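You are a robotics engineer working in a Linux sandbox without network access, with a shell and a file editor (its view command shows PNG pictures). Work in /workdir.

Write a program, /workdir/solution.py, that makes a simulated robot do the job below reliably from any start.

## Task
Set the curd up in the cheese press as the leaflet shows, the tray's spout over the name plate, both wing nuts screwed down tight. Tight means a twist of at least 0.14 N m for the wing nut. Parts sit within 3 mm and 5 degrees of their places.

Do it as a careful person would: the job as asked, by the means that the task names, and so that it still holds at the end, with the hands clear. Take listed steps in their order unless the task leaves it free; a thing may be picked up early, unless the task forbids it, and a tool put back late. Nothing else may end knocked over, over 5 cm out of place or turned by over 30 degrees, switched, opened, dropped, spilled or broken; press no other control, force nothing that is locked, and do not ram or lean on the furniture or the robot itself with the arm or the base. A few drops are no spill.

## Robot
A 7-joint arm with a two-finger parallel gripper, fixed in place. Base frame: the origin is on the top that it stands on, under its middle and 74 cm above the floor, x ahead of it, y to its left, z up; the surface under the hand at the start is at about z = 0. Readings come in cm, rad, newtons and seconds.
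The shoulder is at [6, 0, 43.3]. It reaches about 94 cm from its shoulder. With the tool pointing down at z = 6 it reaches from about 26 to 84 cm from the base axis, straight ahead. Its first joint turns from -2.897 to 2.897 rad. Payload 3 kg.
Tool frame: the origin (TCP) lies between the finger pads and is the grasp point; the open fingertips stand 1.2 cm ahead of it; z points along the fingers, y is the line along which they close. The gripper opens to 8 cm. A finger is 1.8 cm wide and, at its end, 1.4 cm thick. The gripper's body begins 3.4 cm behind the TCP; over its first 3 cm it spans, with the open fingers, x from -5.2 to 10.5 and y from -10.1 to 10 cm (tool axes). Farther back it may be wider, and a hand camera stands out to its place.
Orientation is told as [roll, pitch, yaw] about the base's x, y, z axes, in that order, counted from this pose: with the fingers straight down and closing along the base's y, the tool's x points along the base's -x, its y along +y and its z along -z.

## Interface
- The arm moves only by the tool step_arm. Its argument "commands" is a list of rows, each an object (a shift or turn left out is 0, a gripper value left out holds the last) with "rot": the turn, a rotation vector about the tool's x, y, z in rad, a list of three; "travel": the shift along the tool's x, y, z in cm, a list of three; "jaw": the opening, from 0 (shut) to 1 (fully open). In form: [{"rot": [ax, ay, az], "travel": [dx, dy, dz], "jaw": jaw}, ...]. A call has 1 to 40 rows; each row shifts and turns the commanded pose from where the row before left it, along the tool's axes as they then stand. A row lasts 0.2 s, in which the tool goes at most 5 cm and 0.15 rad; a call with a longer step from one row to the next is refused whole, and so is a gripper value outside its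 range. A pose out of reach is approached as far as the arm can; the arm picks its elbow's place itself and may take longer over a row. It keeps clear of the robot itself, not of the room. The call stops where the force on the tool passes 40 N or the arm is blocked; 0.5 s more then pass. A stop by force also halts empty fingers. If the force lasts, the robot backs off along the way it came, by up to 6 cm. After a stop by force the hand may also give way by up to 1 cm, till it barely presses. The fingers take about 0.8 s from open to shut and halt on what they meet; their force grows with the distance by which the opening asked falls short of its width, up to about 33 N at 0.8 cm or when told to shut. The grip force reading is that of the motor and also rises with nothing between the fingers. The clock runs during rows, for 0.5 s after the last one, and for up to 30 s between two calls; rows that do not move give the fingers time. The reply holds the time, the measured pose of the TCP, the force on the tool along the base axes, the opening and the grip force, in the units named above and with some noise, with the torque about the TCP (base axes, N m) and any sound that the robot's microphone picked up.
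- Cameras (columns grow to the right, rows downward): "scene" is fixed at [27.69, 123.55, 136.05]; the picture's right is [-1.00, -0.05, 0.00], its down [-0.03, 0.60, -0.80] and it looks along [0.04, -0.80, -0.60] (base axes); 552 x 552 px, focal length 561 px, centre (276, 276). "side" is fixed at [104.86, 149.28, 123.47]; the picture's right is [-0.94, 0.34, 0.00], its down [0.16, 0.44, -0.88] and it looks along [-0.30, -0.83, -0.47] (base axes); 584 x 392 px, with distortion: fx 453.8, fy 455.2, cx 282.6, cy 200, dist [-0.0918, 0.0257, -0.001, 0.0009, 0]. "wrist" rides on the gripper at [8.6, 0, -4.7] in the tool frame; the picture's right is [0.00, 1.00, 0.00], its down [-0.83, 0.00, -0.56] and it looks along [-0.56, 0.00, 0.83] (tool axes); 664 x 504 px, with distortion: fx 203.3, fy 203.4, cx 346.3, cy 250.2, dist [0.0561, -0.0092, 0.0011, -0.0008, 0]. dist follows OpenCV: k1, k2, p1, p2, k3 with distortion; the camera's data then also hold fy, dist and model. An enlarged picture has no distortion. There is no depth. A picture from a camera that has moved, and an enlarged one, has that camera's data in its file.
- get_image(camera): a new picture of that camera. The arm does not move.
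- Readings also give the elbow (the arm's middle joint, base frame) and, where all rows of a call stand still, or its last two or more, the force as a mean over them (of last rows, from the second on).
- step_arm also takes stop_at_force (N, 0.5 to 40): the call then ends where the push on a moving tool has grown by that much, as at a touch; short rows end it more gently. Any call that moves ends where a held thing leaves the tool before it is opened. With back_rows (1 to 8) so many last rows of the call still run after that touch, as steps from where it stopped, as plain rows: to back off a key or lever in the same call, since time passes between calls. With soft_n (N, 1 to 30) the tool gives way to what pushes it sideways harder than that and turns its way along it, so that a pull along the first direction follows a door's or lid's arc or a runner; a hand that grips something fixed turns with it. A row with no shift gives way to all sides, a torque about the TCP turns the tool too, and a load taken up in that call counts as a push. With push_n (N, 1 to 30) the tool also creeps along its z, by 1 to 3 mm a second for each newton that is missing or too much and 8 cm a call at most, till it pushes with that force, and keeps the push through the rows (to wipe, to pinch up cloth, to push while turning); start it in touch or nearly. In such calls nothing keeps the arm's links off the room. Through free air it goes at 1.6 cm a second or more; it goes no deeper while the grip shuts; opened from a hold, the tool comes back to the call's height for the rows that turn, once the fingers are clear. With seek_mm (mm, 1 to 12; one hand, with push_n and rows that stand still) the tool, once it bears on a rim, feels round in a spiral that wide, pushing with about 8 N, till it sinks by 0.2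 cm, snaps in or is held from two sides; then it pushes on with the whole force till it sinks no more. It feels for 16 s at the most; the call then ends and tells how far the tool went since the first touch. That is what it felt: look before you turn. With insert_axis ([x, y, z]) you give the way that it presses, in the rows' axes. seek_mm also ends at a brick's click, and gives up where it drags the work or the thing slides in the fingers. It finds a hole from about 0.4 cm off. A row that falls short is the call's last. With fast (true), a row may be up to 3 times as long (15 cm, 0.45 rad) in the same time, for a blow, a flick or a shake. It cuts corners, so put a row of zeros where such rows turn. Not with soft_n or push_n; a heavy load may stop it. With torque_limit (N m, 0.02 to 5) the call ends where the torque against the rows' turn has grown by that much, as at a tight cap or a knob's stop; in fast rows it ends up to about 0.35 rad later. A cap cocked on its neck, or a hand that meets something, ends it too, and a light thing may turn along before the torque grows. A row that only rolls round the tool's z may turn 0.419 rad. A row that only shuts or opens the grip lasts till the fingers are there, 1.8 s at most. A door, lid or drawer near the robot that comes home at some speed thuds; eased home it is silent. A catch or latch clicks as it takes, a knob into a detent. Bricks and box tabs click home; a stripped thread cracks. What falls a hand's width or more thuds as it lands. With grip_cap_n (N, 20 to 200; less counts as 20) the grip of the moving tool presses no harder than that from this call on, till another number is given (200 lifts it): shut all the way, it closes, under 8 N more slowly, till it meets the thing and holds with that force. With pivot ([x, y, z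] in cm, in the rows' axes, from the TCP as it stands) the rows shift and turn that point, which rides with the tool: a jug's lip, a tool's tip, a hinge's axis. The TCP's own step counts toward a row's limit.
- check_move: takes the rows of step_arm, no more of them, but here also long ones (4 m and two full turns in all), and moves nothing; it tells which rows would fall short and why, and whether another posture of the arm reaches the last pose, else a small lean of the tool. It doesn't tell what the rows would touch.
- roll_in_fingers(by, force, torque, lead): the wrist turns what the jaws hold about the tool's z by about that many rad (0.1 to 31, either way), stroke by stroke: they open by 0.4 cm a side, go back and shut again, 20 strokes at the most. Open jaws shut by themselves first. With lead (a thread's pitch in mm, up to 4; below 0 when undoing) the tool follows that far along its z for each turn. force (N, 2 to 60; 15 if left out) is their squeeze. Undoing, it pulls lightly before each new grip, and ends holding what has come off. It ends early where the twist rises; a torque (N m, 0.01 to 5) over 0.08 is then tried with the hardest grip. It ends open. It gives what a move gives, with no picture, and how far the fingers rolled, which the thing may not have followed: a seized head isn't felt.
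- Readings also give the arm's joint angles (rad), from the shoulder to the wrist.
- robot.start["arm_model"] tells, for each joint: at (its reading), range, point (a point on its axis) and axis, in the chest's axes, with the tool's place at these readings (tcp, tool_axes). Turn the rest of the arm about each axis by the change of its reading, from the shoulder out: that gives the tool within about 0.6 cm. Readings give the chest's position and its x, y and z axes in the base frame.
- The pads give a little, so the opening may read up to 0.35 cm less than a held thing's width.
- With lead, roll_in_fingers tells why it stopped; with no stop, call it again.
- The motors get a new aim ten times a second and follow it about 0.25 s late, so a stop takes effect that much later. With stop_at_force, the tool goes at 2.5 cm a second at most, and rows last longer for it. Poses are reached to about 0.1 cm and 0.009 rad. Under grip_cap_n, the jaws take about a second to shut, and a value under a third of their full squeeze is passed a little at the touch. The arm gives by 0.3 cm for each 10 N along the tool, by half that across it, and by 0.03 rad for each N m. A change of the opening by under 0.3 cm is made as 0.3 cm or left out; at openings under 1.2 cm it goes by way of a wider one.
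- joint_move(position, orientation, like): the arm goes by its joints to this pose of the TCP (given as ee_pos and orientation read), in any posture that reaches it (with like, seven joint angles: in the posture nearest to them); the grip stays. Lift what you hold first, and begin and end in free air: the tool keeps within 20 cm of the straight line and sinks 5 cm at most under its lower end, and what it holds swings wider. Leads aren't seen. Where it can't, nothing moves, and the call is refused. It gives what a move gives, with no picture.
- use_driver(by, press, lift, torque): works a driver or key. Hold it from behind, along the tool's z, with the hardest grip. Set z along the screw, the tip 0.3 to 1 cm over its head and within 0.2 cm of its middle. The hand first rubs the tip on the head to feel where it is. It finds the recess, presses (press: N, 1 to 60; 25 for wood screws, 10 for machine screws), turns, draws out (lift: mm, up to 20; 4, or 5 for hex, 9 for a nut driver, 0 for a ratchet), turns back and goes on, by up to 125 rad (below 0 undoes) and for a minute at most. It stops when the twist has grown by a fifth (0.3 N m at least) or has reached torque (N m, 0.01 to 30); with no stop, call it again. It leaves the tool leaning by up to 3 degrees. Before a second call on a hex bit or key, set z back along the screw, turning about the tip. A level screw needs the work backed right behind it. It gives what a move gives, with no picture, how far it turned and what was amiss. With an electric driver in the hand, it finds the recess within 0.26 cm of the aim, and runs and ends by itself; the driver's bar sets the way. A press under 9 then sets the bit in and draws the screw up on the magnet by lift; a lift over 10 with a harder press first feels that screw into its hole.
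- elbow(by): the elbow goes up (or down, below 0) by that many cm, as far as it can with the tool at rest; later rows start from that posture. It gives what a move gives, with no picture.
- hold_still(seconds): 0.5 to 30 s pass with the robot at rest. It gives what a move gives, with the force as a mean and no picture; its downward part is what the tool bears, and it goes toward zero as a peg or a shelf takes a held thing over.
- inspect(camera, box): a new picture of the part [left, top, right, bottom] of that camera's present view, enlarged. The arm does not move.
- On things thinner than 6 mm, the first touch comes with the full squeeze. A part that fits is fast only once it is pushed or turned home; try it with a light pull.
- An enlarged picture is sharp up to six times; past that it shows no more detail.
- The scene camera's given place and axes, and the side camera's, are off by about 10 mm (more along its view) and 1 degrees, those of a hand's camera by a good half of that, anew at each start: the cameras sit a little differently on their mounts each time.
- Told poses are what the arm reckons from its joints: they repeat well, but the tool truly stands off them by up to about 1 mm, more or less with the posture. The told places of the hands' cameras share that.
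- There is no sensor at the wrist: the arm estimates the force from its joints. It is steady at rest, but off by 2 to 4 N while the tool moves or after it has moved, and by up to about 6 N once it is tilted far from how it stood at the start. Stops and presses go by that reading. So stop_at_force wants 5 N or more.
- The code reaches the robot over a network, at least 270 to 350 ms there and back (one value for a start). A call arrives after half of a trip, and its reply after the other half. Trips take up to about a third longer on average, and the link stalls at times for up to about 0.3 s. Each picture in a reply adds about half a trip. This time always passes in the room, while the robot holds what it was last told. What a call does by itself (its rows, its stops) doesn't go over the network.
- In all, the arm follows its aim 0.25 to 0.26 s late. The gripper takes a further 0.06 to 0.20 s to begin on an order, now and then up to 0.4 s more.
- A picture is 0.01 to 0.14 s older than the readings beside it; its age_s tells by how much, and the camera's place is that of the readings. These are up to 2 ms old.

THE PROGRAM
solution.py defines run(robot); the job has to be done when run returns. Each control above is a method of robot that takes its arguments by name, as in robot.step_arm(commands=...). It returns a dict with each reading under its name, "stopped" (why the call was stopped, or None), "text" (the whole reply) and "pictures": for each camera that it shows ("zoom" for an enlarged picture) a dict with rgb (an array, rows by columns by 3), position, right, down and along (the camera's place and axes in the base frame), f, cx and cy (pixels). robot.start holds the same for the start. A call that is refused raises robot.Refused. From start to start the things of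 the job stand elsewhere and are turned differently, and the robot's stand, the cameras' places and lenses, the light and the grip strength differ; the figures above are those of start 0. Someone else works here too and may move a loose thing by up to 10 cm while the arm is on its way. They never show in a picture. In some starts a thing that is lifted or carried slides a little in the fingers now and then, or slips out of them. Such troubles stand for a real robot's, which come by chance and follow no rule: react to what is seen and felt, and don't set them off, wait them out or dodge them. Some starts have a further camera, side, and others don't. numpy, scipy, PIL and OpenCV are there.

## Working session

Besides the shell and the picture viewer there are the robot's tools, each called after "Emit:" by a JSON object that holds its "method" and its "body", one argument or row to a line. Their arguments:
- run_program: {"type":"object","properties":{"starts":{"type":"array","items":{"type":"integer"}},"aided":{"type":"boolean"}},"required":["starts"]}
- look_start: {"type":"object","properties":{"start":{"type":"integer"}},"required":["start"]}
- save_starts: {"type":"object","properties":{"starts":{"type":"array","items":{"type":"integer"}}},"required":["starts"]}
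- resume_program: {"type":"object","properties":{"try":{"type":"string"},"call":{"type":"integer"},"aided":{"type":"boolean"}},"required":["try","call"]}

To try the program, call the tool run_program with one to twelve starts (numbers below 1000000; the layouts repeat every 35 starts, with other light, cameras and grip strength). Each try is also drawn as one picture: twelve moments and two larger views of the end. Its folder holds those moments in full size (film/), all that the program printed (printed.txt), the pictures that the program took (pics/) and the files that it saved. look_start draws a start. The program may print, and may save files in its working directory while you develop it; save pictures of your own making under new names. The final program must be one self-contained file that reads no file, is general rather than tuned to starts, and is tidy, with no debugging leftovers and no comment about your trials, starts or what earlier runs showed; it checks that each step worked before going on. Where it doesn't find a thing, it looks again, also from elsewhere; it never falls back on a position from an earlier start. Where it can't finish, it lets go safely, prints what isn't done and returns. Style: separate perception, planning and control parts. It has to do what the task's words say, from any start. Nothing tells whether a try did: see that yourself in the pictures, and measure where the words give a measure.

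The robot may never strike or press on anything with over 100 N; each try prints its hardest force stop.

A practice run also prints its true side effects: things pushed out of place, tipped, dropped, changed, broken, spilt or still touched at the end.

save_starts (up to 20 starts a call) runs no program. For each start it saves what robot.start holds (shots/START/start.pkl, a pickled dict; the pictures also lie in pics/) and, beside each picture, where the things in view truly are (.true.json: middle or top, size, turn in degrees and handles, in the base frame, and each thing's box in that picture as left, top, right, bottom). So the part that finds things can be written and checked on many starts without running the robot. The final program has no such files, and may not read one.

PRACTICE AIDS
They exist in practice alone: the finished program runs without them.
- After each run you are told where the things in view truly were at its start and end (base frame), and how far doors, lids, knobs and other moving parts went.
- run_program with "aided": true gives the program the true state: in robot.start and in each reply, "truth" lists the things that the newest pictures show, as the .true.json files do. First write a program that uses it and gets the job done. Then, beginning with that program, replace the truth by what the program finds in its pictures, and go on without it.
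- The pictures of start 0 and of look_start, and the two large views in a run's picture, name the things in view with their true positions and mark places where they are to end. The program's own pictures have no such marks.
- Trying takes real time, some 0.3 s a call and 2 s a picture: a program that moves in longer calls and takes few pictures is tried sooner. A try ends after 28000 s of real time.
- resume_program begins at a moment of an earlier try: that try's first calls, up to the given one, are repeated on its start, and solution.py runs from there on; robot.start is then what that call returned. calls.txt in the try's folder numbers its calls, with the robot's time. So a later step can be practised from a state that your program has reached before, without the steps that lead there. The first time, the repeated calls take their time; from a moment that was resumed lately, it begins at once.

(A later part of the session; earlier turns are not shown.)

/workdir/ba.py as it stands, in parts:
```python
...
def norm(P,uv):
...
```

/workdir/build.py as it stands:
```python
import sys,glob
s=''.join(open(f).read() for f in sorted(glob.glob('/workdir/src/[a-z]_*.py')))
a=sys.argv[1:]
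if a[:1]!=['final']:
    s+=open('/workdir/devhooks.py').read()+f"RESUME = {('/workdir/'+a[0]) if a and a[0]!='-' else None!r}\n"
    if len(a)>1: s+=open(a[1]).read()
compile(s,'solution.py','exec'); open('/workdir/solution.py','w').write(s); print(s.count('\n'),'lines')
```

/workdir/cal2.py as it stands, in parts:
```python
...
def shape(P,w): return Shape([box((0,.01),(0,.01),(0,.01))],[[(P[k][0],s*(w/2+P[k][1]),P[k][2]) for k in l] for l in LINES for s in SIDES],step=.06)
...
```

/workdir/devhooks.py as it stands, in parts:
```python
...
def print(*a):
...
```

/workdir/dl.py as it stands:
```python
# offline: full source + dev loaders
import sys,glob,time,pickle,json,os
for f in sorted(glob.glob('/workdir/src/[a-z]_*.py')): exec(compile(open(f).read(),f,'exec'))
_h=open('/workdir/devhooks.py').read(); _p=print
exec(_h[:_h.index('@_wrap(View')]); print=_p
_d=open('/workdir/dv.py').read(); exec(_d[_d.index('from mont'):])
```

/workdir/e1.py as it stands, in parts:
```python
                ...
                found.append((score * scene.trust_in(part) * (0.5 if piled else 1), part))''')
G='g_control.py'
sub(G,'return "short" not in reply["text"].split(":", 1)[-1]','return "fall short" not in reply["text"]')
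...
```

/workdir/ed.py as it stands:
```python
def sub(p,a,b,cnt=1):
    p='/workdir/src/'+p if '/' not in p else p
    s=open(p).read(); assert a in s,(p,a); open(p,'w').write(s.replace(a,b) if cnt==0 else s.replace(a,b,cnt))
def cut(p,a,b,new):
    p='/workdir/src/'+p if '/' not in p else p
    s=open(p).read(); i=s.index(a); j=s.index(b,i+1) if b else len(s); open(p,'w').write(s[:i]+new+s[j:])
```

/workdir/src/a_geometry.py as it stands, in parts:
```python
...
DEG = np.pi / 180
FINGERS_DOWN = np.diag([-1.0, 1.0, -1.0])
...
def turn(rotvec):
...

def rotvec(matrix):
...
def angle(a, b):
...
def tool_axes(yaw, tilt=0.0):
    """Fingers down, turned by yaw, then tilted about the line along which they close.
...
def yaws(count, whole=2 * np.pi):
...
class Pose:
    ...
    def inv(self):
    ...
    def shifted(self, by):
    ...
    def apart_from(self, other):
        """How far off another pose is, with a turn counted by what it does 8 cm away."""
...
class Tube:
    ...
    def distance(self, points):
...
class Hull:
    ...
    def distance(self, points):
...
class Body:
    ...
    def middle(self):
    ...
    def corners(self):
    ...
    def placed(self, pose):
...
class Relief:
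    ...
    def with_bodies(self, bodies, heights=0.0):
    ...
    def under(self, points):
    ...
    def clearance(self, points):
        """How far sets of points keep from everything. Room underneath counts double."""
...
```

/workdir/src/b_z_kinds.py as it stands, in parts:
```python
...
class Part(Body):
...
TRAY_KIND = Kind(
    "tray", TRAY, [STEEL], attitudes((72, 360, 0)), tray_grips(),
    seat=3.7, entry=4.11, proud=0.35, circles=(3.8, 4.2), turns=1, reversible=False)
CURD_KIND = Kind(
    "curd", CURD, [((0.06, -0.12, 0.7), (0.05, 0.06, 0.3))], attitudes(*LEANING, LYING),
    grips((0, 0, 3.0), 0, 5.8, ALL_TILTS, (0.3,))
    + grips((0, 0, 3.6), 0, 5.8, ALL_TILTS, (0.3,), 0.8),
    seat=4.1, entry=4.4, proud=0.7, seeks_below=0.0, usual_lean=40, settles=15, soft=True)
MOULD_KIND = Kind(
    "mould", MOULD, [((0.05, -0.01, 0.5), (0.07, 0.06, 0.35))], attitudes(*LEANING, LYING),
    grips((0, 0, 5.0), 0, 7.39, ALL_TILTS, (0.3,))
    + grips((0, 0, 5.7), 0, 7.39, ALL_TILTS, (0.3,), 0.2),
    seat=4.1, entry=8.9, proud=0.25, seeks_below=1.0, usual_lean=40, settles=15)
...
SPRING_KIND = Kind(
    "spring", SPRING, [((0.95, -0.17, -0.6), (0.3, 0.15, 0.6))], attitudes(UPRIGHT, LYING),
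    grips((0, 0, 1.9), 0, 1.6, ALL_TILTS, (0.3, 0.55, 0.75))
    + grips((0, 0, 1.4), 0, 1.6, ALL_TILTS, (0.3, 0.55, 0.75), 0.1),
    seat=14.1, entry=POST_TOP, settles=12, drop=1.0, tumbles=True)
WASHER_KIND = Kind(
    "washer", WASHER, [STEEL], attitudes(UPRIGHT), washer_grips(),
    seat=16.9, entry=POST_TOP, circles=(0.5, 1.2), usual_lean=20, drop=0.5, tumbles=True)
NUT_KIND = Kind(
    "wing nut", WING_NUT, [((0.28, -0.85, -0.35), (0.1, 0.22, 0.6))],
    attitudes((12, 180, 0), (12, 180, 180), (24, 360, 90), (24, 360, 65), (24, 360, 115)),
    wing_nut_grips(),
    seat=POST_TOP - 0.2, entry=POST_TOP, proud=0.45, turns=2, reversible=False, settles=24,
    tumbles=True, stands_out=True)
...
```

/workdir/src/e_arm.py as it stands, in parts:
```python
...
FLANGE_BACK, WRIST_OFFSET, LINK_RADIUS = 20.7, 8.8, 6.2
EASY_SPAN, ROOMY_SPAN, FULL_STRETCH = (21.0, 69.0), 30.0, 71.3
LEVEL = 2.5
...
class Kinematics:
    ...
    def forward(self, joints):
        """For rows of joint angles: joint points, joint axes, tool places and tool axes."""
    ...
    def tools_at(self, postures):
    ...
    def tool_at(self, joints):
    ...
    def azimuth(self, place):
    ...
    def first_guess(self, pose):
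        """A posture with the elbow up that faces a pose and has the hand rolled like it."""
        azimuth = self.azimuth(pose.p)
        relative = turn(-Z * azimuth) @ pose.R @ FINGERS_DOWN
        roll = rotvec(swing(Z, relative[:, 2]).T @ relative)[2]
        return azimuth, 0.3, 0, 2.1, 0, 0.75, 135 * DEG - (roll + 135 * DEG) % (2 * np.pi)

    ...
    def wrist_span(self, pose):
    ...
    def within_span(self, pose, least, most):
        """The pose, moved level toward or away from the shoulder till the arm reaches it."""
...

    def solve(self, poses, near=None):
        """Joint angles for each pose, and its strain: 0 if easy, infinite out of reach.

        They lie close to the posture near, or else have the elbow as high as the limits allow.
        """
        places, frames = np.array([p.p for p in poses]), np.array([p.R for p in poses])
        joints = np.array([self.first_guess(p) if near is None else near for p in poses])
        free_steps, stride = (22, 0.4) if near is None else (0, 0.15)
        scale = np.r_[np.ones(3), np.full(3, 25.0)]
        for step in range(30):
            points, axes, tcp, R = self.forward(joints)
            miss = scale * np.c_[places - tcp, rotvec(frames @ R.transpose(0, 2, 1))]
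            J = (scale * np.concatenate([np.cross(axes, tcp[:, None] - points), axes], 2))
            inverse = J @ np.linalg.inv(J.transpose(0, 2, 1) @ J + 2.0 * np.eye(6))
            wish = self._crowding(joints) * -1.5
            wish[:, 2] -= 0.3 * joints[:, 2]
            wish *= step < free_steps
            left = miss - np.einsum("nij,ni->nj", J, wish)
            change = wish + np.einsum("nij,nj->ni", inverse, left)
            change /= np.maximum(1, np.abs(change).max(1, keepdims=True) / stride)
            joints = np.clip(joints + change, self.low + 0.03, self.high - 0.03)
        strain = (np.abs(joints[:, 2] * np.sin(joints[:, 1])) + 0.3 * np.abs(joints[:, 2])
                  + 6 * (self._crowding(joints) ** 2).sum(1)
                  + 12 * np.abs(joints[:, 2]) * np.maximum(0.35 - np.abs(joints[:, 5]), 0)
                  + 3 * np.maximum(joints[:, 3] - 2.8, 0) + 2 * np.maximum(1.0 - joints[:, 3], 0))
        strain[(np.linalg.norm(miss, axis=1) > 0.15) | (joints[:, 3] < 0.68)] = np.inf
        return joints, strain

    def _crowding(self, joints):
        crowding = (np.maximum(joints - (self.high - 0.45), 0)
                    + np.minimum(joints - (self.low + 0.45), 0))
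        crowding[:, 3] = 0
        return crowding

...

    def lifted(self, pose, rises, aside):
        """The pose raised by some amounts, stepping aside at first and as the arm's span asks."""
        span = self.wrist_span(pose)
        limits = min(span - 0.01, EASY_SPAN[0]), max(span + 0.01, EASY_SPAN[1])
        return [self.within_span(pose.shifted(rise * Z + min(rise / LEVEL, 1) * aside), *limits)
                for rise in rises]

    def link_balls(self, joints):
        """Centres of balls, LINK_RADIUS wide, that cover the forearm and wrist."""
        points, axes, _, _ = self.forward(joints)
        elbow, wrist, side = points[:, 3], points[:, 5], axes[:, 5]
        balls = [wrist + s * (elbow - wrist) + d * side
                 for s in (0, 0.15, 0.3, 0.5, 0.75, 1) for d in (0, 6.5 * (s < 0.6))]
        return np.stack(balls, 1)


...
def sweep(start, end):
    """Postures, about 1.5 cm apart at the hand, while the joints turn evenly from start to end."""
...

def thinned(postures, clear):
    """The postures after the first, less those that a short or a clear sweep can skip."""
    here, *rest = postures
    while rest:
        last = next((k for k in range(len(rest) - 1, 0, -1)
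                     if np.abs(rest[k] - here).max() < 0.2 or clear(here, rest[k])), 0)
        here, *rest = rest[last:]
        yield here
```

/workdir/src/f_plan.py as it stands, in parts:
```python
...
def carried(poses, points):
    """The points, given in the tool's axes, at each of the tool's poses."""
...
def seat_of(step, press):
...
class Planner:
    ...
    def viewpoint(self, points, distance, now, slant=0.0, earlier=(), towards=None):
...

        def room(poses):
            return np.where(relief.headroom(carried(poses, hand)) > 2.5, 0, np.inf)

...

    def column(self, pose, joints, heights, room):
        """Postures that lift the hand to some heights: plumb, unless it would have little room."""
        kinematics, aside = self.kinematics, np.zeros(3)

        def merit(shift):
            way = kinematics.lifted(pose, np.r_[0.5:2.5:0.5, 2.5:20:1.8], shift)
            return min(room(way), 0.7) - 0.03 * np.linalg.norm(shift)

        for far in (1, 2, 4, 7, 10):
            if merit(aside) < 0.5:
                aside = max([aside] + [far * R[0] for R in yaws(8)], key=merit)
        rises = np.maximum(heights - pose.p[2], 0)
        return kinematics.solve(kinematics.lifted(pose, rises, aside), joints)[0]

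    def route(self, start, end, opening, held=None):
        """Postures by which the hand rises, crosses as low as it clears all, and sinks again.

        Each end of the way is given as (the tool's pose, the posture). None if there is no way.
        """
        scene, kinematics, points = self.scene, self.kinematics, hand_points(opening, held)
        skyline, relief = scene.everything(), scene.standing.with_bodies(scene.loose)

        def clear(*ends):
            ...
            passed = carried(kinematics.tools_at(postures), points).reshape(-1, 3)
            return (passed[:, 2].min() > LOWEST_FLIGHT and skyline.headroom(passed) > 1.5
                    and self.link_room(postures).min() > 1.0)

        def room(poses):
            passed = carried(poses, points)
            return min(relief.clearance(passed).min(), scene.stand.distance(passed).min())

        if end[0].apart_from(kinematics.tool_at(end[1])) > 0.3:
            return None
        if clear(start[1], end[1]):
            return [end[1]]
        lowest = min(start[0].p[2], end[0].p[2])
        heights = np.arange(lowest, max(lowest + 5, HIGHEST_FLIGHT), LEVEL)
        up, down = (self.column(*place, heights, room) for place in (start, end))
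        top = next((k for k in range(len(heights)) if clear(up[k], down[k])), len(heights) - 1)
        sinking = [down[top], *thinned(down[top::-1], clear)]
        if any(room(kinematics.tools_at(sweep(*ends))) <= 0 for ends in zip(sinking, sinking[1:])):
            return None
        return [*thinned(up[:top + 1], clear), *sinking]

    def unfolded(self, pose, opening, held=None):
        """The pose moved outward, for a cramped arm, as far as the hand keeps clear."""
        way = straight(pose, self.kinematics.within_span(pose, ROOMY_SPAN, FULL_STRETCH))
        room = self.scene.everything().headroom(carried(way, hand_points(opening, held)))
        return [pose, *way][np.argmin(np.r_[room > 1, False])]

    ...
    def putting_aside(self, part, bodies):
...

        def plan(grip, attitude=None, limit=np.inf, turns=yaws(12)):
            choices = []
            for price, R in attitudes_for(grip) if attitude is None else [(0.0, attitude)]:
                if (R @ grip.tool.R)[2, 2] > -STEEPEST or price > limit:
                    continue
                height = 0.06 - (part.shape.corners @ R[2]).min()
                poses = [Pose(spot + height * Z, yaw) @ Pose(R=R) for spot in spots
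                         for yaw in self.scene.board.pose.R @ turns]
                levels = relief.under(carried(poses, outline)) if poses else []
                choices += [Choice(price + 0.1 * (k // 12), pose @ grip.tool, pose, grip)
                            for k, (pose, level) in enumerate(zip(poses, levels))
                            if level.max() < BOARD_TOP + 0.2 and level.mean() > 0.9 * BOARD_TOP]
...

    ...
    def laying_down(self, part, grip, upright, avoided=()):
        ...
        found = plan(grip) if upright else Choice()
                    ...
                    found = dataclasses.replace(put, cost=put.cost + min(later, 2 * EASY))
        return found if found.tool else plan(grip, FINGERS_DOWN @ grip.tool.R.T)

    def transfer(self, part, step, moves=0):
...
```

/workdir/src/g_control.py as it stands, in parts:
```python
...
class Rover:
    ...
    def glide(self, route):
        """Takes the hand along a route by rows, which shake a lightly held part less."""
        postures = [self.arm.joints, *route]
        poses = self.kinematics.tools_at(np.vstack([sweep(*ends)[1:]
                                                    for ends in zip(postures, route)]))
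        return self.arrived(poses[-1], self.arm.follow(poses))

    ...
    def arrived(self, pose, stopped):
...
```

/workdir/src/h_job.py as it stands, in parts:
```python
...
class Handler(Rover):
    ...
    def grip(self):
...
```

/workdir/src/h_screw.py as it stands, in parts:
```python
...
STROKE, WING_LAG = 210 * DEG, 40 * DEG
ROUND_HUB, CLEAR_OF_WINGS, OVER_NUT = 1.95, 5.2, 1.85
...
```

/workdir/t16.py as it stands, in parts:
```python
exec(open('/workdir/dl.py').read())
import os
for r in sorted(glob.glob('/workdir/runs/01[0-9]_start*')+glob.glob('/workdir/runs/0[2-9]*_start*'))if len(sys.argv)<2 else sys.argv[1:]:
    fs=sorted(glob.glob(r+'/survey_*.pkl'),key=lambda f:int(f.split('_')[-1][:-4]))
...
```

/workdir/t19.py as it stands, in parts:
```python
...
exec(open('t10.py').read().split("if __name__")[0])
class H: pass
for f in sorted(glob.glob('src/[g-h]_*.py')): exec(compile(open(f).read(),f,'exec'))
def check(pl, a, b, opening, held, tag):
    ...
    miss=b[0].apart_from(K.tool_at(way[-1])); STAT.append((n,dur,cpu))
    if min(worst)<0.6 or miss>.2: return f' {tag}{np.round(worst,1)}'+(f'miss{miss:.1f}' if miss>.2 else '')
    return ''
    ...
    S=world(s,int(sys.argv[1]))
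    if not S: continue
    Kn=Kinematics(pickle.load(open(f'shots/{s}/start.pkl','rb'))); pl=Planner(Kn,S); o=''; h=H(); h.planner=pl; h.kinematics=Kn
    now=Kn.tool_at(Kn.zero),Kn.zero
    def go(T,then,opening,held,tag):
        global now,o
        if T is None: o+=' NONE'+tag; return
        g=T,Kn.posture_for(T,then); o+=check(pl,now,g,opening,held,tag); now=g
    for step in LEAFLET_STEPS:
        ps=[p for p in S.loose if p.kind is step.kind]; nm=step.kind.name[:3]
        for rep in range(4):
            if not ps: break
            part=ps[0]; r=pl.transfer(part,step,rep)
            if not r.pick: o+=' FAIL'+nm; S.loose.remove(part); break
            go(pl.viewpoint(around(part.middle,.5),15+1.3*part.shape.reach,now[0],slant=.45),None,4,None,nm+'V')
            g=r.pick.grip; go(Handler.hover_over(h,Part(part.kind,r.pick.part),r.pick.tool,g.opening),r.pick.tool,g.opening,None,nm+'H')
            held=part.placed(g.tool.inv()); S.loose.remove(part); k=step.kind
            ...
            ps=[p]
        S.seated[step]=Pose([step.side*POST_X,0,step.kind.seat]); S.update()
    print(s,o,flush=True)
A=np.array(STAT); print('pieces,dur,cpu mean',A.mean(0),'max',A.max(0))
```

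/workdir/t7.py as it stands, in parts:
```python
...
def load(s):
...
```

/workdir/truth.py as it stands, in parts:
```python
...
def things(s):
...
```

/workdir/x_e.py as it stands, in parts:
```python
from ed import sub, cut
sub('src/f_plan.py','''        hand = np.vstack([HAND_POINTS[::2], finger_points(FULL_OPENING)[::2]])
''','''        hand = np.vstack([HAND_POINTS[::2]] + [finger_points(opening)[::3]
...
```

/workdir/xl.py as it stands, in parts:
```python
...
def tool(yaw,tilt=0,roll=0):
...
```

```bash
cd /workdir && for r in runs/0[34]*_start{49,55,84,90,20,14}; do [ -d $r ] && echo $r $(grep -c "STEP wing nut" $r/log.txt) $(tail -2 $r/log.txt | head -1 | cut -c1-100); done; grep -h "nut -1 z\|nut 1 z" runs/*_start{49,55}/log.txt | head -20 | cut -c1-170; sed -n '/^\[3[67][0-9]/p' runs/048_start11/calls.txt | head -3; head -5 runs/048_start11/calls.txt
```

```text
runs/047_start84 0 [1177|2354] Stopped: the spring gave too many setbacks. Not done: seat a spring, seat a washer, seat
runs/047_start90 2 [1127|2232] Stopped: the wing nut gave too many setbacks. Not done: seat a wing nut, tighten a wing
runs/048_start14 2 [750|1429] Stopped: the wing nut gave too many setbacks. Not done: tighten a wing nut, tighten a win
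[681|1287]   nut -1 z 18.13 d [ 0.02 -0.01 -0.03] dyaw 1 sup 0.84 q [ 0.5   0.02  0.23  2.81 -0.01  0.3  -2.62]
[705|1338]   nut -1 z 17.84 d [ 0.05 -0.    0.01] dyaw -0 sup 0.82 q [ 0.3   0.04  0.41  2.8  -0.07  0.31 -2.57]
[720|1368]   nut -1 z 17.66 d [-0.02  0.01  0.  ] dyaw 0 sup 0.81 q [ 0.24  0.05  0.47  2.8  -0.07  0.3  -2.58]
[817|1549]   nut 1 z 18.16 d [ 0.07 -0.02 -0.06] dyaw -0 sup 0.80 q [-0.4  -0.23  0.88  3.03  0.58  0.3  -2.99]
[839|1597]   nut 1 z 17.84 d [-0.01 -0.01 -0.02] dyaw -1 sup 0.79 q [-0.38 -0.2   0.84  3.03  0.58  0.28 -3.01]
[854|1628]   nut 1 z 17.66 d [0.02 0.01 0.  ] dyaw -1 sup 0.80 q [-0.43 -0.2   0.9   3.03  0.58  0.28 -3.01]
[869|1654]   nut 1 z 17.66 d [-0.03  0.01  0.  ] dyaw -0 sup 0.81 q [-0.42 -0.18  0.89  3.03  0.57  0.27 -3.  ]
[893|1730]   nut 1 z 17.40 d [ 0.01 -0.02 -0.04] dyaw 0 sup 0.86 q [-0.41 -0.17  0.87  3.03  0.55  0.25 -2.98]
[906|1754]   nut -1 z 17.66 d [ 0.   -0.01 -0.  ] dyaw 0 sup 0.80 q [ 0.    0.06  0.69  2.8  -0.12  0.29 -2.53]
[929|1834]   nut -1 z 17.41 d [-0.02 -0.02 -0.02] dyaw -0 sup 0.88 q [ 0.12  0.06  0.58  2.79 -0.12  0.3  -2.53]
1 1.7 s joint_move
2 2.0 s get_image
3 3.4 s step_arm
4 3.7 s inspect
5 4.8 s inspect
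```

```bash
cd /workdir && cat > t33.py <<'EOF'
exec(open('dl.py').read())
K=Kinematics(pickle.load(open('runs/048_start14/start.pkl','rb')))
print(K.low,K.high); print(K.points)
for q3 in (3.04,3.01,2.95,2.9,2.8,2.6,1.0,.68,.5):
    q=np.array([0,0,0,q3,0,.5,0.]); P=K.forward(q[None])[0][0]; print(q3, np.linalg.norm(P[5]-P[0]).round(1), K.wrist_span(K.tool_at(q)).round(1))
for q in ([-0.4,-0.23,0.88,3.03,0.58,0.3,-2.99],[ 2.5,0.92,-1.86,2.73,0.59,1.1,1.7],[2.09,0.79,-1.33,2.76,0.71,0.77,1.68]):
    q=np.array(q); P=K.forward(q[None])[0][0]; T=K.tool_at(q); print(T.p,T.axis,'elbow',P[3],'wrist',P[5],np.linalg.norm(P[5]-P[0]),K.wrist_span(T),K.solve([T]))
import glob
print(sorted({tuple(np.round([t for t in __import__('truth').things(s) if t['name']=='cheese press bed'][0]['centre'][:2])) for s in range(35) if [t for t in __import__('truth').things(s) if t['name']=='cheese press bed']}))
EOF
OMP_NUM_THREADS=1 python3 t33.py; sed -n 355,380p runs/048_start11/calls.txt; cat mock.py | head -120
```

```text
[-2.86 -1.73 -2.86  0.1  -2.86 -0.58 -3.65] [2.86 1.73 2.86 3.04 2.86 3.12 2.08]
[[ 6.01 -0.01 43.31]
 [ 6.01 -0.01 43.31]
 [ 1.76 -3.71 74.41]
 [ 7.58  1.95 75.88]
 [32.48 25.82 57.08]
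 [32.48 25.82 57.08]
 [38.84 31.89 46.38]]
3.04 21.2 21.1
3.01 22.1 22.1
2.95 24.1 24.1
2.9 25.7 25.7
2.8 28.9 28.9
2.6 35.2 35.2
1.0 69.4 69.4
0.68 71.5 85.1
0.5 71.9 84.7
[34.26  8.19 20.24] [ 0.01 -0.01 -1.  ] elbow [ 6.57  6.65 75.28] wrist [25.26  9.19 40.82] 21.47605057680149 20.580888481634183 (array([[ 0.28, -0.18, -0.  ,  3.01, -0.05,  0.25, -2.57]]), array([inf]))
[36.22 12.66 30.66] [-0.05 -0.38 -0.92] elbow [-8.26 20.52 64.33] wrist [28.4  20.56 50.2 ] 31.179842866825723 30.110986865765174 (array([[-0.56, -0.75,  1.19,  2.75,  0.41,  1.02,  1.84]]), array([1.45]))
[35.7   8.77 18.19] [-0.11 -0.46 -0.88] elbow [ 1.15 24.66 64.16] wrist [29.31 18.35 37.51] 30.22766595946646 28.83079049866884 (array([[ 0.74,  0.06, -0.32,  2.77, -0.57,  0.71,  2.05]]), array([inf]))
[(np.float64(24.0), np.float64(46.0)), (np.float64(29.0), np.float64(42.0)), (np.float64(34.0), np.float64(16.0)), (np.float64(34.0), np.float64(32.0)), (np.float64(34.0), np.float64(36.0)), (np.float64(34.0), np.float64(42.0)), (np.float64(34.0), np.float64(46.0)), (np.float64(46.0), np.float64(-2.0)), (np.float64(50.0), np.float64(2.0)), (np.float64(50.0), np.float64(9.0)), (np.float64(50.0), np.float64(16.0)), (np.float64(53.0), np.float64(5.0)), (np.float64(53.0), np.float64(12.0)), (np.float64(57.0), np.float64(9.0)), (np.float64(57.0), np.float64(16.0))]
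355 678.9 s step_arm
356 680.3 s step_arm
357 680.6 s inspect
358 682.5 s joint_move
359 685.0 s joint_move
360 687.0 s joint_move
361 688.5 s joint_move
362 690.1 s step_arm
363 692.0 s step_arm
364 693.0 s step_arm
365 694.1 s elbow
366 695.9 s step_arm
367 696.9 s step_arm
368 698.0 s elbow
369 699.8 s step_arm
370 700.8 s step_arm
371 701.9 s elbow
372 703.8 s step_arm
373 704.9 s step_arm
374 706.0 s elbow
375 707.7 s step_arm
376 708.8 s step_arm
377 709.9 s elbow
378 711.6 s step_arm
379 712.7 s step_arm
380 713.8 s elbow
# kinematic mock with stubbed vision: catches plain code errors in the control part.  usage: mock.py survey.pkl start
import sys,os,pickle,glob
os.makedirs('/tmp/mock',exist_ok=True); os.chdir('/tmp/mock')
if os.path.exists('log.txt'): os.remove('log.txt')
exec(open('/workdir/solution.py').read())
st=pickle.load(open(f'/workdir/shots/{sys.argv[2]}/start.pkl','rb')); d=_load('/workdir/'+sys.argv[1])
class Rob:
    class Refused(Exception): pass
    def __init__(s): s.start=st; s.T=Pose(st['ee_pos'],Rotation.from_euler('xyz',st['orientation']).as_matrix()@FINGERS_DOWN); s.w=8; s.t=0; s.n=0; s.q=np.array(st['joint angles'])
    def rep(s,stop=None): return {'ee_pos':s.T.p.round(2).tolist(),'orientation':Rotation.from_matrix(s.T.R@FINGERS_DOWN).as_euler('xyz').tolist(),'width':s.w,'joint angles':s.q.tolist(),'contact_force':[0,0,0],'ft_torque':[0,0,.3*(s.w<3)*(s.n%4==3)*3],'stopped':stop,'time':s.t,'gripper_force':(5 if 4.8<s.w<6 else 30) if G.get('w') else 15*(s.n%4==3 and s.w<3),'text':''}
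    def step_arm(s,commands,**o):
        assert 1<=len(commands)<=40; import json; json.dumps(commands); json.dumps(o)
        for r in commands:
            a,t=np.array(r.get('rot',[0,0,0])),np.array(r.get('travel',[0,0,0])); s.t+=.2
            assert np.linalg.norm(t)<=5 and np.linalg.norm(a)<=(.419 if not a[:2].any() and not t.any() else .15),r
            s.T=s.T@Pose(t,turn(a))
            if 'jaw' in r:
                assert 0<=r['jaw']<=1; s.w=max(8*r['jaw'],G.get('w',0) if r['jaw']*8<G.get('w',0) else 0)
        s.q=KIN.solve([s.T],s.q)[0][0]
        if 'torque_limit' in o and 'push_n' not in o and abs(commands[-2]['rot'][2])<.2:
            s.n+=1
            if s.n%4==3: return s.rep('torque')
        if G.get('pull') and 'stop_at_force' in o: G['pull']=0; return s.rep('force')
        if 'push_n' in o: G['pull']=1
        return s.rep()
    def joint_move(s,position,orientation,like):
        s.T=Pose(position,Rotation.from_euler('xyz',orientation).as_matrix()@FINGERS_DOWN); s.t+=1.1+np.abs(s.q-like).max()/.75; s.q=np.array(like); return s.rep()
    def hold_still(s,seconds): return s.rep()
    def check_move(s,commands): return {'text':'every row is in reach'}
    def inspect(s,**k): return {'pictures':{'zoom':s.get_image()['pictures']['wrist']}}
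    def get_image(s,**k):
        R=s.T.R@CAMERA_IN_TOOL.R; return {'pictures':{'wrist':{**{a:b for a,b in st['pictures']['wrist'].items() if a!='dist'},'right':R[:,0],'down':R[:,1],'along':R[:,2]}}}
G={}; KIN=Kinematics(st)
_ov=_dump=lambda *a,**k:None
fit=lambda b,*a,**k:b; support=lambda *a,**k:.8; likeness=lambda *a,**k:.8; locate=lambda kind,place,*a,**k:(.8,min((p for p in J[0].scene.loose if p.kind is kind),key=lambda p:np.linalg.norm(p.middle-place)))
by_its_spout=lambda t,*a:(.5,t); sharpened=lambda p,*a,**k:(.8,p); J=[]
def prep(s): J.append(s); s.scene=_scene(d); s.planner=Planner(s.kinematics,s.scene)
Job.prepare=prep
Scene.note_loose_parts=lambda *a:None
_pu=Handler.pick_up
def pu(s,kind,pick,*a,**k): G['w']=pick.grip.width-.8*kind.soft; return _pu(s,kind,pick,*a,**k)
Handler.pick_up=pu
_lg=Handler.let_go
def lg(s,*a,**k):
    G['w']=0; p=_lg(s,*a,**k)
    return p if p.pose.axis[2]>.99 else p.placed(Pose(np.r_[p.middle[:2],1.2]))
Handler.let_go=lg
if len(sys.argv)>3: exec(open('/workdir/'+sys.argv[3]).read())
run(Rob())
```

```bash
cd /workdir && cp -r src /tmp/src_048 && cat > /tmp/e.py <<'EOF'
exec(open('ed.py').read())
sub('e_arm.py','(21.0, 69.0), 30.0, 71.3','(24.0, 69.0), 30.0, 71.3')
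cut('e_arm.py','    def solve(self, poses, near=None):','    def _crowding(self','''    def solve(self, poses, near=None, swivels=True):
        """Joint angles for each pose, and its strain: 0 if easy, infinite out of reach.

        They lie close to the postures near, or else have the elbow as high as the limits allow.
        An arm that may not swivel keeps the angle of its third joint, and comes as near as it can.
        """
        places, frames = np.array([p.p for p in poses]), np.array([p.R for p in poses])
        first = [self.first_guess(p) for p in poses] if near is None else near
        joints = np.broadcast_to(first, (len(poses), 7))
        free_steps, stride = (22, 0.4) if near is None else (0, 0.15)
        scale, low, high = np.r_[np.ones(3), np.full(3, 25.0)], self.low + 0.03, self.high - 0.03
        for step in range(32):
            points, axes, tcp, R = self.forward(joints)
            miss = scale * np.c_[places - tcp, rotvec(frames @ R.transpose(0, 2, 1))]
            J = (scale * np.concatenate([np.cross(axes, tcp[:, None] - points), axes], 2))
            pull = np.einsum("nij,nj->ni", J, miss)
            J[((joints >= high) & (pull > 0)) | ((joints <= low) & (pull < 0))] = 0
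            J[:, 2] *= swivels
            inverse = J @ np.linalg.inv(J.transpose(0, 2, 1) @ J + 2.0 * np.eye(6))
            wish = self._crowding(joints) * -1.5
            wish[:, 2] -= 0.3 * joints[:, 2]
            wish *= step < free_steps
            left = miss - np.einsum("nij,ni->nj", J, wish)
            change = wish + np.einsum("nij,nj->ni", inverse, left)
            change /= np.maximum(1, np.abs(change).max(1, keepdims=True) / stride)
            joints = np.clip(joints + change, low, high)
        swivel = np.abs(joints[:, 2] * np.sin(joints[:, 1]))
        strain = (swivel + 0.3 * np.abs(joints[:, 2]) + 6 * (self._crowding(joints) ** 2).sum(1)
                  + 12 * np.abs(joints[:, 2]) * np.maximum(0.35 - np.abs(joints[:, 5]), 0)
                  + 3 * np.maximum(joints[:, 3] - 2.8, 0) + 20 * np.maximum(joints[:, 3] - 2.95, 0)
                  + 2 * np.maximum(1.0 - joints[:, 3], 0))
        strain[(np.linalg.norm(miss, axis=1) > 0.15) | (joints[:, 3] < 0.68)
               | (np.abs(joints[:, 2]) > 1.3)] = np.inf
        return joints, strain

''')
sub('e_arm.py','return azimuth, 0.3, 0, 2.1','return azimuth, 0.3, 0.1, 2.1')
cut('e_arm.py','    def lifted(self, pose, rises, aside):','    def link_balls(','''    def lifted(self, pose, rises, aside):
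        """The pose raised by some amounts, stepping aside at first and as the arm's span asks."""
        span = self.wrist_span(pose)
        return [self.within_span(pose.shifted(rise * Z + min(rise / LEVEL, 1) * aside),
                                 min(span + 0.3 * rise, EASY_SPAN[0]), max(span, EASY_SPAN[1]))
                for rise in rises]

    def column(self, pose, joints, rises, aside):
        """Postures for the lifted pose in which the elbow comes up, even if the hand must turn."""
        near = np.tile(joints, (len(rises), 1))
        near[:, 2] *= np.clip(1 - rises / 15, 0, 1)
        return self.solve(self.lifted(pose, rises, aside), near, swivels=False)[0]

''')
cut('f_plan.py','    def column(self, pose, joints, heights, room):','    def route(','''    def column(self, pose, joints, heights, room):
        """Postures that lift the hand to some heights: plumb, unless it would have little room."""
        rises = np.maximum(heights - pose.p[2], 0)

        def tried(aside):
            postures = self.kinematics.column(pose, joints, rises, aside)
            merit = min(room([joints, *postures[(rises > 0) & (rises < 20)]]), 0.7)
            return merit - 0.03 * np.linalg.norm(aside), postures

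        found = tried(np.zeros(3))
        for far in (1, 2, 4, 7, 10):
            if found[0] < 0.5:
                found = max([found] + [tried(far * R[0]) for R in yaws(8)], key=lambda way: way[0])
        return found[1]

''')
cut('f_plan.py','        def room(poses):\n            passed = carried(poses, points)','        if end[0].apart_from','''        def room(postures):
            passed = carried(kinematics.tools_at(swept(postures)), points)
            return min(relief.clearance(passed).min(), scene.stand.distance(passed).min())

''')
cut('f_plan.py','        if any(room(kinematics.tools_at','    def unfolded(','''        return [*thinned(up[:top + 1], clear), *sinking] if room(sinking) > 0 else None

''')
sub('e_arm.py','''def thinned(''','''def swept(postures):
    """The postures passed, after the first, on sweeps from each of some postures to the next."""
    return np.vstack([sweep(*ends)[1:] for ends in zip(postures, postures[1:])] or postures)


def thinned(''')
cut('g_control.py','        postures = [self.arm.joints, *route]','        return self.arrived(poses[-1]','''        poses = self.kinematics.tools_at(swept([self.arm.joints, *route]))
''')
sub('f_plan.py','def plan(grip, attitude=None, limit=np.inf, turns=yaws(12)):','def plan(grip, attitude=None, limit=np.inf, turns=yaws(12), fall=0.06):')
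sub('f_plan.py','height = 0.06 - (part.shape.corners @ R[2]).min()','height = fall - (part.shape.corners @ R[2]).min()')
sub('f_plan.py','''        return found if found.tool else plan(grip, FINGERS_DOWN @ grip.tool.R.T)
''','''        for fall in (0.06, 0.4, 0.8):
            found = found if found.tool else plan(grip, FINGERS_DOWN @ grip.tool.R.T, fall=fall)
        return found
''')
EOF
python3 /tmp/e.py; awk 'length>100{print FILENAME": "FNR}' src/*
cat > t34.py <<'EOF'
# IK: old against new on random poses
exec(open('dl.py').read())
st=pickle.load(open('runs/048_start14/start.pkl','rb')); K=Kinematics(st)
g=dict(globals()); exec(open('/tmp/src_048/e_arm.py').read(),g); O=g['Kinematics'](st)
for z in (19.2,19.5,20,23):
  for left in (0,1.8,STROKE):
    p=np.array([34,8,z]); T=Pose(p,tool_axes(K.azimuth(p)-(K.low[6]+K.high[6])/2-STROKE/2+left)); q,c=K.solve([T]); print(z,q,c,round(T.apart_from(K.tool_at(q[0])),2))
rng=np.random.default_rng(0); P=[]
for i in range(3000):
    r,a=rng.uniform(15,85),rng.uniform(-.5,1.5); P.append(Pose([6+r*np.cos(a),r*np.sin(a),rng.uniform(1,30)],tool_axes(rng.uniform(-3.14,3.14),rng.choice([0,0,10,20,30,45,-10,-20])*DEG)))
t=time.time(); q,c=K.solve(P); t1=time.time(); qo,co=O.solve(P); print(t1-t,time.time()-t1)
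f,fo=np.isfinite(c),np.isfinite(co); print('both',(f&fo).sum(),'new only',(f&~fo).sum(),'old only',(fo&~f).sum())
print('diff',np.percentile((c-co)[f&fo],[0,1,5,50,95,99,100])); print('new only',np.percentile(c[f&~fo],[0,5,25,50,75,100])); print('old only',np.percentile(co[fo&~f],[0,5,25,50,75,100]))
for i in np.flatnonzero(f&~fo)[:12]: print('N',P[i].p,q[i],round(c[i],1))
for i in np.flatnonzero(fo&~f)[:8]: print('O',P[i].p,qo[i],round(co[i],1),q[i])
EOF
OMP_NUM_THREADS=1 python3 t34.py
```

```text
19.2 [[-0.68 -0.23  1.2   3.01  0.79  0.31  0.52]] [3.01] 0.0
19.2 [[-0.68 -0.23  1.2   3.01  0.79  0.31 -1.28]] [3.01] 0.0
19.2 [[-0.68 -0.23  1.2   3.01  0.79  0.31 -3.14]] [3.02] 0.0
19.5 [[-0.65 -0.25  1.18  3.01  0.8   0.33  0.51]] [2.7] 0.0
19.5 [[-0.65 -0.25  1.18  3.01  0.8   0.33 -1.29]] [2.7] 0.0
19.5 [[-0.65 -0.25  1.18  3.01  0.8   0.33 -3.15]] [2.7] 0.0
20 [[-0.62 -0.29  1.15  3.01  0.82  0.37  0.5 ]] [2.44] 0.0
20 [[-0.62 -0.29  1.15  3.01  0.82  0.37 -1.3 ]] [2.43] 0.0
20 [[-0.62 -0.29  1.15  3.01  0.82  0.37 -3.16]] [2.43] 0.0
23 [[-0.51 -0.5   1.05  3.01  0.87  0.57  0.48]] [2.58] 0.0
23 [[-0.51 -0.5   1.05  3.01  0.87  0.57 -1.32]] [2.57] 0.0
23 [[-0.51 -0.5   1.05  3.01  0.87  0.57 -3.19]] [2.57] 0.0
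0.7794127464294434 0.751265287399292
both 2150 new only 132 old only 5
diff [-3.57 -0.09 -0.01  0.    0.05  0.93  4.03]
new only [0.19 1.03 1.73 2.47 3.08 6.79]
old only [0.   0.09 0.45 0.63 1.35 1.78]
N [20.37 19.79 16.24] [ 1.06 -0.02 -0.01  3.01  1.83  0.28  0.44] 1.8
N [28.46 47.18 29.91] [ 2.1   0.25 -0.95  2.23  0.07  0.85  2.05] 1.6
N [15.46 24.63 24.84] [ 0.44 -0.84  1.28  3.01  0.71  0.84  1.59] 3.1
N [ 9.64 28.45 20.46] [ 0.53 -0.38  1.21  3.01  0.94  0.44  0.63] 2.6
N [ 32.55 -10.15  23.42] [-1.51 -0.68  1.17  2.96 -1.88 -0.26 -0.38] 3.1
N [20.16  7.12  6.3 ] [ 0.84  0.51 -0.03  3.01 -2.53  0.78  0.46] 1.9
N [15.75 25.31 26.78] [ 0.89 -0.51  0.32  3.01  0.38  0.79 -2.74] 2.0
N [30.11 -8.13 22.38] [-1.25 -0.64  1.15  3.01  0.96  0.88 -3.29] 2.8
N [ 32.33 -12.11  29.62] [-1.33 -0.99  1.1   2.92 -2.24 -0.32  0.12] 2.2
N [16.84 10.39  9.73] [ 1.22  0.39 -0.01  2.94  1.99  0.08 -1.59] 0.4
N [27.67 20.28 15.41] [ 0.98  0.2  -0.51  3.01 -0.88 -0.27 -2.96] 2.6
N [17.45 12.18 12.93] [ 1.09  0.17 -0.46  3.01 -2.18  0.11  0.34] 3.3
O [ 37.68 -15.62  22.24] [-0.39 -0.02 -0.38  2.97 -0.97 -0.2  -2.68] 1.4 [ 0.65 -0.12 -1.09  3.01  0.27 -0.13 -3.62]
O [ 9.71 30.15 21.21] [ 1.3  -0.15  0.04  2.92 -2.27  0.21 -0.57] 0.5 [ 0.02 -0.81  1.43  3.01 -1.25 -0.55 -1.27]
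O [19.93 39.51 21.07] [1.09 0.1  0.01 2.67 1.71 0.66 0.53] 0.0 [-0.42  0.84  1.41  2.79  0.75 -0.1   1.07]
O [24.5  31.29 26.84] [ 1.99 -0.63 -1.35  2.91 -0.94  0.37 -3.4 ] 1.8 [ 1.99 -0.63 -1.35  2.91 -0.94  0.37 -3.4 ]
O [24.3  -4.39 11.67] [-0.21  0.18 -0.01  3.01  2.39  0.39 -0.1 ] 0.6 [-1.86  0.96  1.23  3.01  1.28 -0.55  0.5 ]/workdir/t34.py:13: RuntimeWarning: invalid value encountered in subtract
  print('diff',np.percentile((c-co)[f&fo],[0,1,5,50,95,99,100])); print('new only',np.percentile(c[f&~fo],[0,5,25,50,75,100])); print('old only',np.percentile(co[fo&~f],[0,5,25,50,75,100]))
```

```bash
cd /workdir && cat > /tmp/e.py <<'EOF'
exec(open('ed.py').read())
sub('e_arm.py','20 * np.maximum(joints[:, 3] - 2.95, 0)','40 * np.maximum(joints[:, 3] - 2.95, 0)')
sub('./t19.py',"    if min(worst)<0.6 or miss>.2: return","    A=np.array(way); wild=np.abs(A[1:-1,2]).max(initial=0)-np.abs(A[[0,-1],2]).max(); tip=max(angle(T.axis,-Z) for T in K.tools_at(swept(way)))-max(angle(a[0].axis,-Z),angle(b[0].axis,-Z))\n    if wild>.1 or tip>.5 or np.abs(A[:,2]).max()>1: return f' {tag}WILD{np.abs(A[:,2]).max():.1f}/{tip:.1f}{np.round(worst,1)}'\n    if min(worst)<0.6 or miss>.2: return")
sub('./t19.py',"    if not S: continue\n","""    if not S: continue
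    if os.environ.get('RND'):
        rng=np.random.default_rng(s+1000*int(os.environ['RND'])); done=[]
        for p in sorted(S.loose,key=lambda p:-p.shape.reach):
            if p.kind in (TRAY_KIND,WASHER_KIND,CURD_KIND,MOULD_KIND): done.append(p); continue
            for _ in range(300):
                l=np.array([rng.uniform(-36,36),rng.uniform(-22,17),0]); w=S.press.pose(l)
                if np.hypot(w[0]-6,w[1])>(40 if _<250 else 80) or np.hypot(w[0]-6,w[1])<19: continue
                R=turn(Z*rng.uniform(0,6.28))@(turn(X*np.pi/2) if p.kind in(NUT_KIND,SPRING_KIND) and rng.random()<.6 else np.eye(3))
                c=Part(p.kind,Pose(w,R)); lv=S.standing.with_bodies([S.stand,*done]).under(c.pose(c.shape.skin*1.15))
                if np.ptp(lv)<.1 and lv.max()<1.4 and all(np.linalg.norm(o.middle[:2]-w[:2])>o.shape.reach*.6+2 for o in S.loose if o is not p):
                    p=c.placed(c.pose.shifted(Z*(lv.max()-c.corners[:,2].min()))); break
            done.append(p)
        S.loose=done
""")
sub('./t19.py',"class H: pass","import os\nclass H: pass")
sub('./t19.py',"        S.seated[step]=Pose(","        if k_nut(step): T=Pose(seat_of(step,S.press).p+(OVER_NUT+3)*Z,tool_axes(Kn.azimuth(seat_of(step,S.press).p)-(Kn.low[6]+Kn.high[6])/2-STROKE/2)); go(T,None,5.2,None,'screw')\n        S.seated[step]=Pose(")
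sub('./t19.py',"STAT=[]","STAT=[]; k_nut=lambda s:s.kind is NUT_KIND")
EOF
python3 /tmp/e.py; export OMP_NUM_THREADS=1; (timeout 570 python3 t19.py 1 $(seq 0 2 34) > /tmp/t19a.txt 2>&1 &) ; timeout 570 python3 t19.py 1 $(seq 1 2 34) > /tmp/t19b.txt 2>&1; sleep 5; cat /tmp/t19a.txt /tmp/t19b.txt
```

```text
0 
2 
4 
6 
8 
12 
14  croA[1.5 0.4 9. ] screwWILD1.1/-0.0[1.5 9.  9. ]
16 
18 
20  screwWILD1.0/-0.0[1.5 9.  9. ]
24  croS[ 1.5 -0.2  9. ]
26  winH[0.5 9.  9. ] winA[0.5 9.  9. ]
28  winH[1.5 0.6 7. ] winS[1.5 0.6 8. ]
30 
32 
3  winA[1.5 0.3 7.2]
5 
7 
9 
11 
13 
15 
17  FAILcur mouV[-0.7  9.   8.5]
19 
21  winH[0.2 9.  9. ] winS[0.2 9.  9. ]
23  winH[1.5 0.6 9. ] winS[1.5 0.6 9. ]
25 
29 
31  winH[1.5 0.6 9. ] winS[1.5 0.6 9. ]
33 
pieces,dur,cpu mean [2.47 4.97 0.09] max [ 5.   11.81  0.66]
```

```bash
cd /workdir && export OMP_NUM_THREADS=1; (RND=1 timeout 570 python3 t19.py 1 14 20 8 11 21 24 28 3 26 23 31 6 2 > /tmp/t19a.txt 2>&1 &) ; RND=2 timeout 570 python3 t19.py 1 14 20 8 11 21 24 28 3 26 23 31 6 2 > /tmp/t19b.txt 2>&1; sleep 5; cat /tmp/t19a.txt /tmp/t19b.txt
```

```text
14  screwWILD1.1/-0.0[1.5 9.  9. ]
20  winH[0.5 2.7 6. ] winA[0.5 2.7 6.9] screwWILD1.0/-0.0[1.5 9.  9. ]
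8  winH[1.4 0.5 9. ] winS[1.5 0.5 9. ]
11  croS[0.9 0.3 9. ]
21 
24  folH[0.5 1.7 9. ] folS[0.5 1.7 9. ]
28 
3  FAILspr
26 
23 
31 
6 
2 
pieces,dur,cpu mean [2.65 5.49 0.08] max [ 8.   14.09  1.18]
14  screwWILD1.1/-0.0[1.5 9.  9. ]
20  screwWILD1.0/-0.0[1.5 9.  9. ]
8 
11  croA[1.5 0.6 9. ]
21  FAILwin
24  folS[0.1 5.4 9. ] bloH[0.5 2.1 9. ] bloS[0.5 2.1 9. ]
28  sprH[1.5 0.5 9. ] sprS[1.5 0.5 9. ]
3 
26 
23 
31 
6 
2 
pieces,dur,cpu mean [2.66 5.46 0.08] max [ 9.   15.63  0.68]
```

```bash
cd /workdir && grep -c REFUSED runs/048_start14/log.txt; python3 build.py runs/048_start14/state_542.pkl
```

```text
0
3178 lines
```

Emit:
{"method": "resume_program", "body": {
  "try": "048_start14",
  "call": 542
}}

```text
start 14: the program ran to its end; ended at 1452 s after 172 calls; force stops 0; side effects: none; picture: runs/049_start14/film.png
truly, at the start (base frame, cm): whey tray middle [40.8, 36.5, 2.3], turned -90.0 degrees; drained curd middle [43.2, 47.5, 3.6], turned 41.0 degrees; cheese mould middle [18.6, 34.3, 4.5], turned -96.0 degrees; follower disc middle [20.1, 52.1, 2.4], turned 81.0 degrees; pressure block middle [43.1, -11.4, 2.6], turned -52.0 degrees; press crossbar middle [17.7, 17.3, 1.9], turned -74.0 degrees; press spring middle [44.6, 3.9, 2.6], turned -57.0 degrees; thick washer middle [35.0, -0.5, 2.3], turned -90.0 degrees; press spring middle [29.7, -0.3, 2.6], turned -127.0 degrees; thick washer middle [35.0, -7.5, 2.3], turned -90.0 degrees; wing nut middle [33.7, -13.0, 2.1], turned -65.0 degrees; wing nut middle [27.0, -16.9, 2.1], turned -148.0 degrees; cheese press bed middle [34.0, 16.5, 9.7], turned -90.0 degrees; cheese press leaflet middle [64.2, 43.1, 13.3], turned -91.0 degrees; grey dairy board middle [32.0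, 16.5, 1.3], turned -90.0 degrees
truly, at the end (base frame, cm): whey tray middle [32.8, 16.5, 4.8], turned -89.0 degrees; drained curd middle [34.0, 16.6, 6.5], turned 90.0 degrees; cheese mould middle [34.1, 16.6, 7.4], turned -30.0 degrees; follower disc middle [34.1, 16.7, 10.5], turned -111.0 degrees; pressure block middle [34.1, 16.8, 11.3], turned 9.0 degrees; press crossbar middle [33.9, 16.5, 13.4], turned 90.0 degrees; press spring middle [34.1, 8.1, 15.5], turned -74.0 degrees; thick washer middle [34.0, 8.1, 17.1], turned 14.0 degrees; press spring middle [34.0, 25.1, 15.5], turned -23.0 degrees; thick washer middle [34.0, 25.0, 17.1], turned 30.0 degrees; wing nut middle [34.0, 8.0, 18.5], turned 30.0 degrees; wing nut middle [34.0, 25.0, 18.5], turned 29.0 degrees; cheese press bed middle [34.0, 16.5, 9.7], turned -90.0 degrees; grey dairy board middle [32.0, 16.5, 1.3], turned -90.0 degrees; cheese press leaflet middle [64.2, 43.1, 13.3], turned -91.0 degrees
```

```bash
cd /workdir; cut -c1-200 runs/049_start14/log.txt; python3 build.py
```

```text
[542|0] STEP wing nut 1  cpu 1
[547|1077]  exam wing nut at [29.27 -0.34  2.06] axis [ 0.41 -0.91 -0.  ] [0.84, 0.9]
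[547|1077]   plan seat=False 3.6+0.4 tilt 45>39 lean 6 grip [0.17 0.55 1.64] w 4.1 cpu 2
[550|1086]      REFUSED joint_move it found no way there; nothing moved [ 27.9 -15.2  11.4] [-0.51  0.06  0.05  2.89 -0.87  0.28 -0.75] [-1.64  0.71  0.19  2.93 -1.12 -0.55  2.05]
[552|1090]      REFUSED joint_move it found no way there; nothing moved [ 27.9 -15.2  11.4] [-1.09  0.38  0.15  2.92 -0.9  -0.13  0.56] [-1.64  0.71  0.19  2.93 -1.12 -0.55  2.05]
[564|1107]   hand 0.93 d [-0.04 -0.01  0.12] rot [-0.1 -0.4 -0.2] w 3.93
[568|1114]      REFUSED joint_move it found no way there; nothing moved [ 39.8 -17.8  28. ] [-0.94  0.1   0.15  2.92  0.27 -0.1   1.53] [-0.44 -0.26  0.    2.87  1.39  0.33  1.03]
[575|1129]   hand 0.93 d [-0.01  0.01  0.01] rot [0.  0.3 0.3] w 3.93
[584|1144]  exam wing nut at [-28.02 -11.97   2.27] axis [-0.  0.  1.] [0.83, 0.73]
[584|1144]   plan seat=True 1.2+4.7 tilt 10>10 lean 0 grip [-0.15  0.    1.54] w 1.6 cpu 1
[595|1163]   hand 0.81 d [-0.01 -0.    0.01] rot [-0.1 -0.1 -0.2] w 1.61
[600|1170]   hand 0.81 d [-0.02  0.    0.03] rot [ 0.2  0.3 -0.1] w 1.61
[600|1170]   seat shift [0.04 0.06 0.  ]
[606|1180]      STOP row 6: F [34.26, 8.13, 19.78] [-1.5, 0.4, 2.6]
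[606|1180]   lower True [ 0.05 -0.03  0.15] drop 0.0 F [-1.5  0.4  2.6]
[608|1185]      STOP row 3: F [34.04, 7.7, 19.73] [-0.5, -1.7, 0.9]
[608|1185]   thread True -0.05 [-0.5 -1.7  0.9] [0.08 0.2  0.11]
[617|1202]   nut 1 z 18.13 d [-0.01  0.12 -0.04] dyaw -1 sup 0.87 q [-0.4  -0.22  0.86  3.03  0.59  0.3  -3.02]
[639|1251]   nut 1 z 17.86 d [0.03 0.01 0.02] dyaw -1 sup 0.82 q [-0.43 -0.21  0.9   3.03  0.6   0.3  -3.01]
[657|1290]   nut 1 z 17.61 d [-0.01  0.   -0.01] dyaw -1 sup 0.82 q [-0.44 -0.19  0.9   3.03  0.58  0.27 -3.  ]
[659|1294] STEP wing nut 1 tight cpu 18
[666|1308]   nut 1 z 17.60 d [ 0.02 -0.01 -0.01] dyaw -0 sup 0.82 q [-0.4  -0.18  0.85  3.03  0.54  0.27 -2.98]
[678|1364]      STOP row 17: the torque grew by the amount asked [34.03, 8.01, 19.31] [-1.3, -0.7, 1.0]
[679|1365]    stroke 1 z 17.42 True left 35 T/w/gf 0.14/5.17/0.0 0.74/1.74/26.4
[683|1370]   nut 1 z 17.42 d [-0.02 -0.01 -0.  ] dyaw -2 sup 0.85 q [-0.45 -0.18  0.91  3.03  0.57  0.26 -3.01]
[685|1374] STEP wing nut -1 tight cpu 19
[692|1389]   nut -1 z 17.61 d [ 0.01 -0.01 -0.  ] dyaw -0 sup 0.83 q [ 0.4   0.05  0.31  2.8  -0.05  0.3  -2.58]
[704|1438]      STOP row 23: the torque grew by the amount asked [33.93, 24.97, 19.27] [-0.4, -2.6, -0.5]
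[705|1440]    stroke -1 z 17.43 True left 4 T/w/gf -0.01/5.17/0.1 0.61/2.08/20.2
[709|1445]   nut -1 z 17.45 d [ 0.04 -0.01  0.03] dyaw 3 sup 0.82 q [ 0.26  0.06  0.45  2.8  -0.11  0.28 -2.54]
[711|1448] The press is set up, and both wing nuts are tight.
[714|1452] END cpu 20
3178 lines
```

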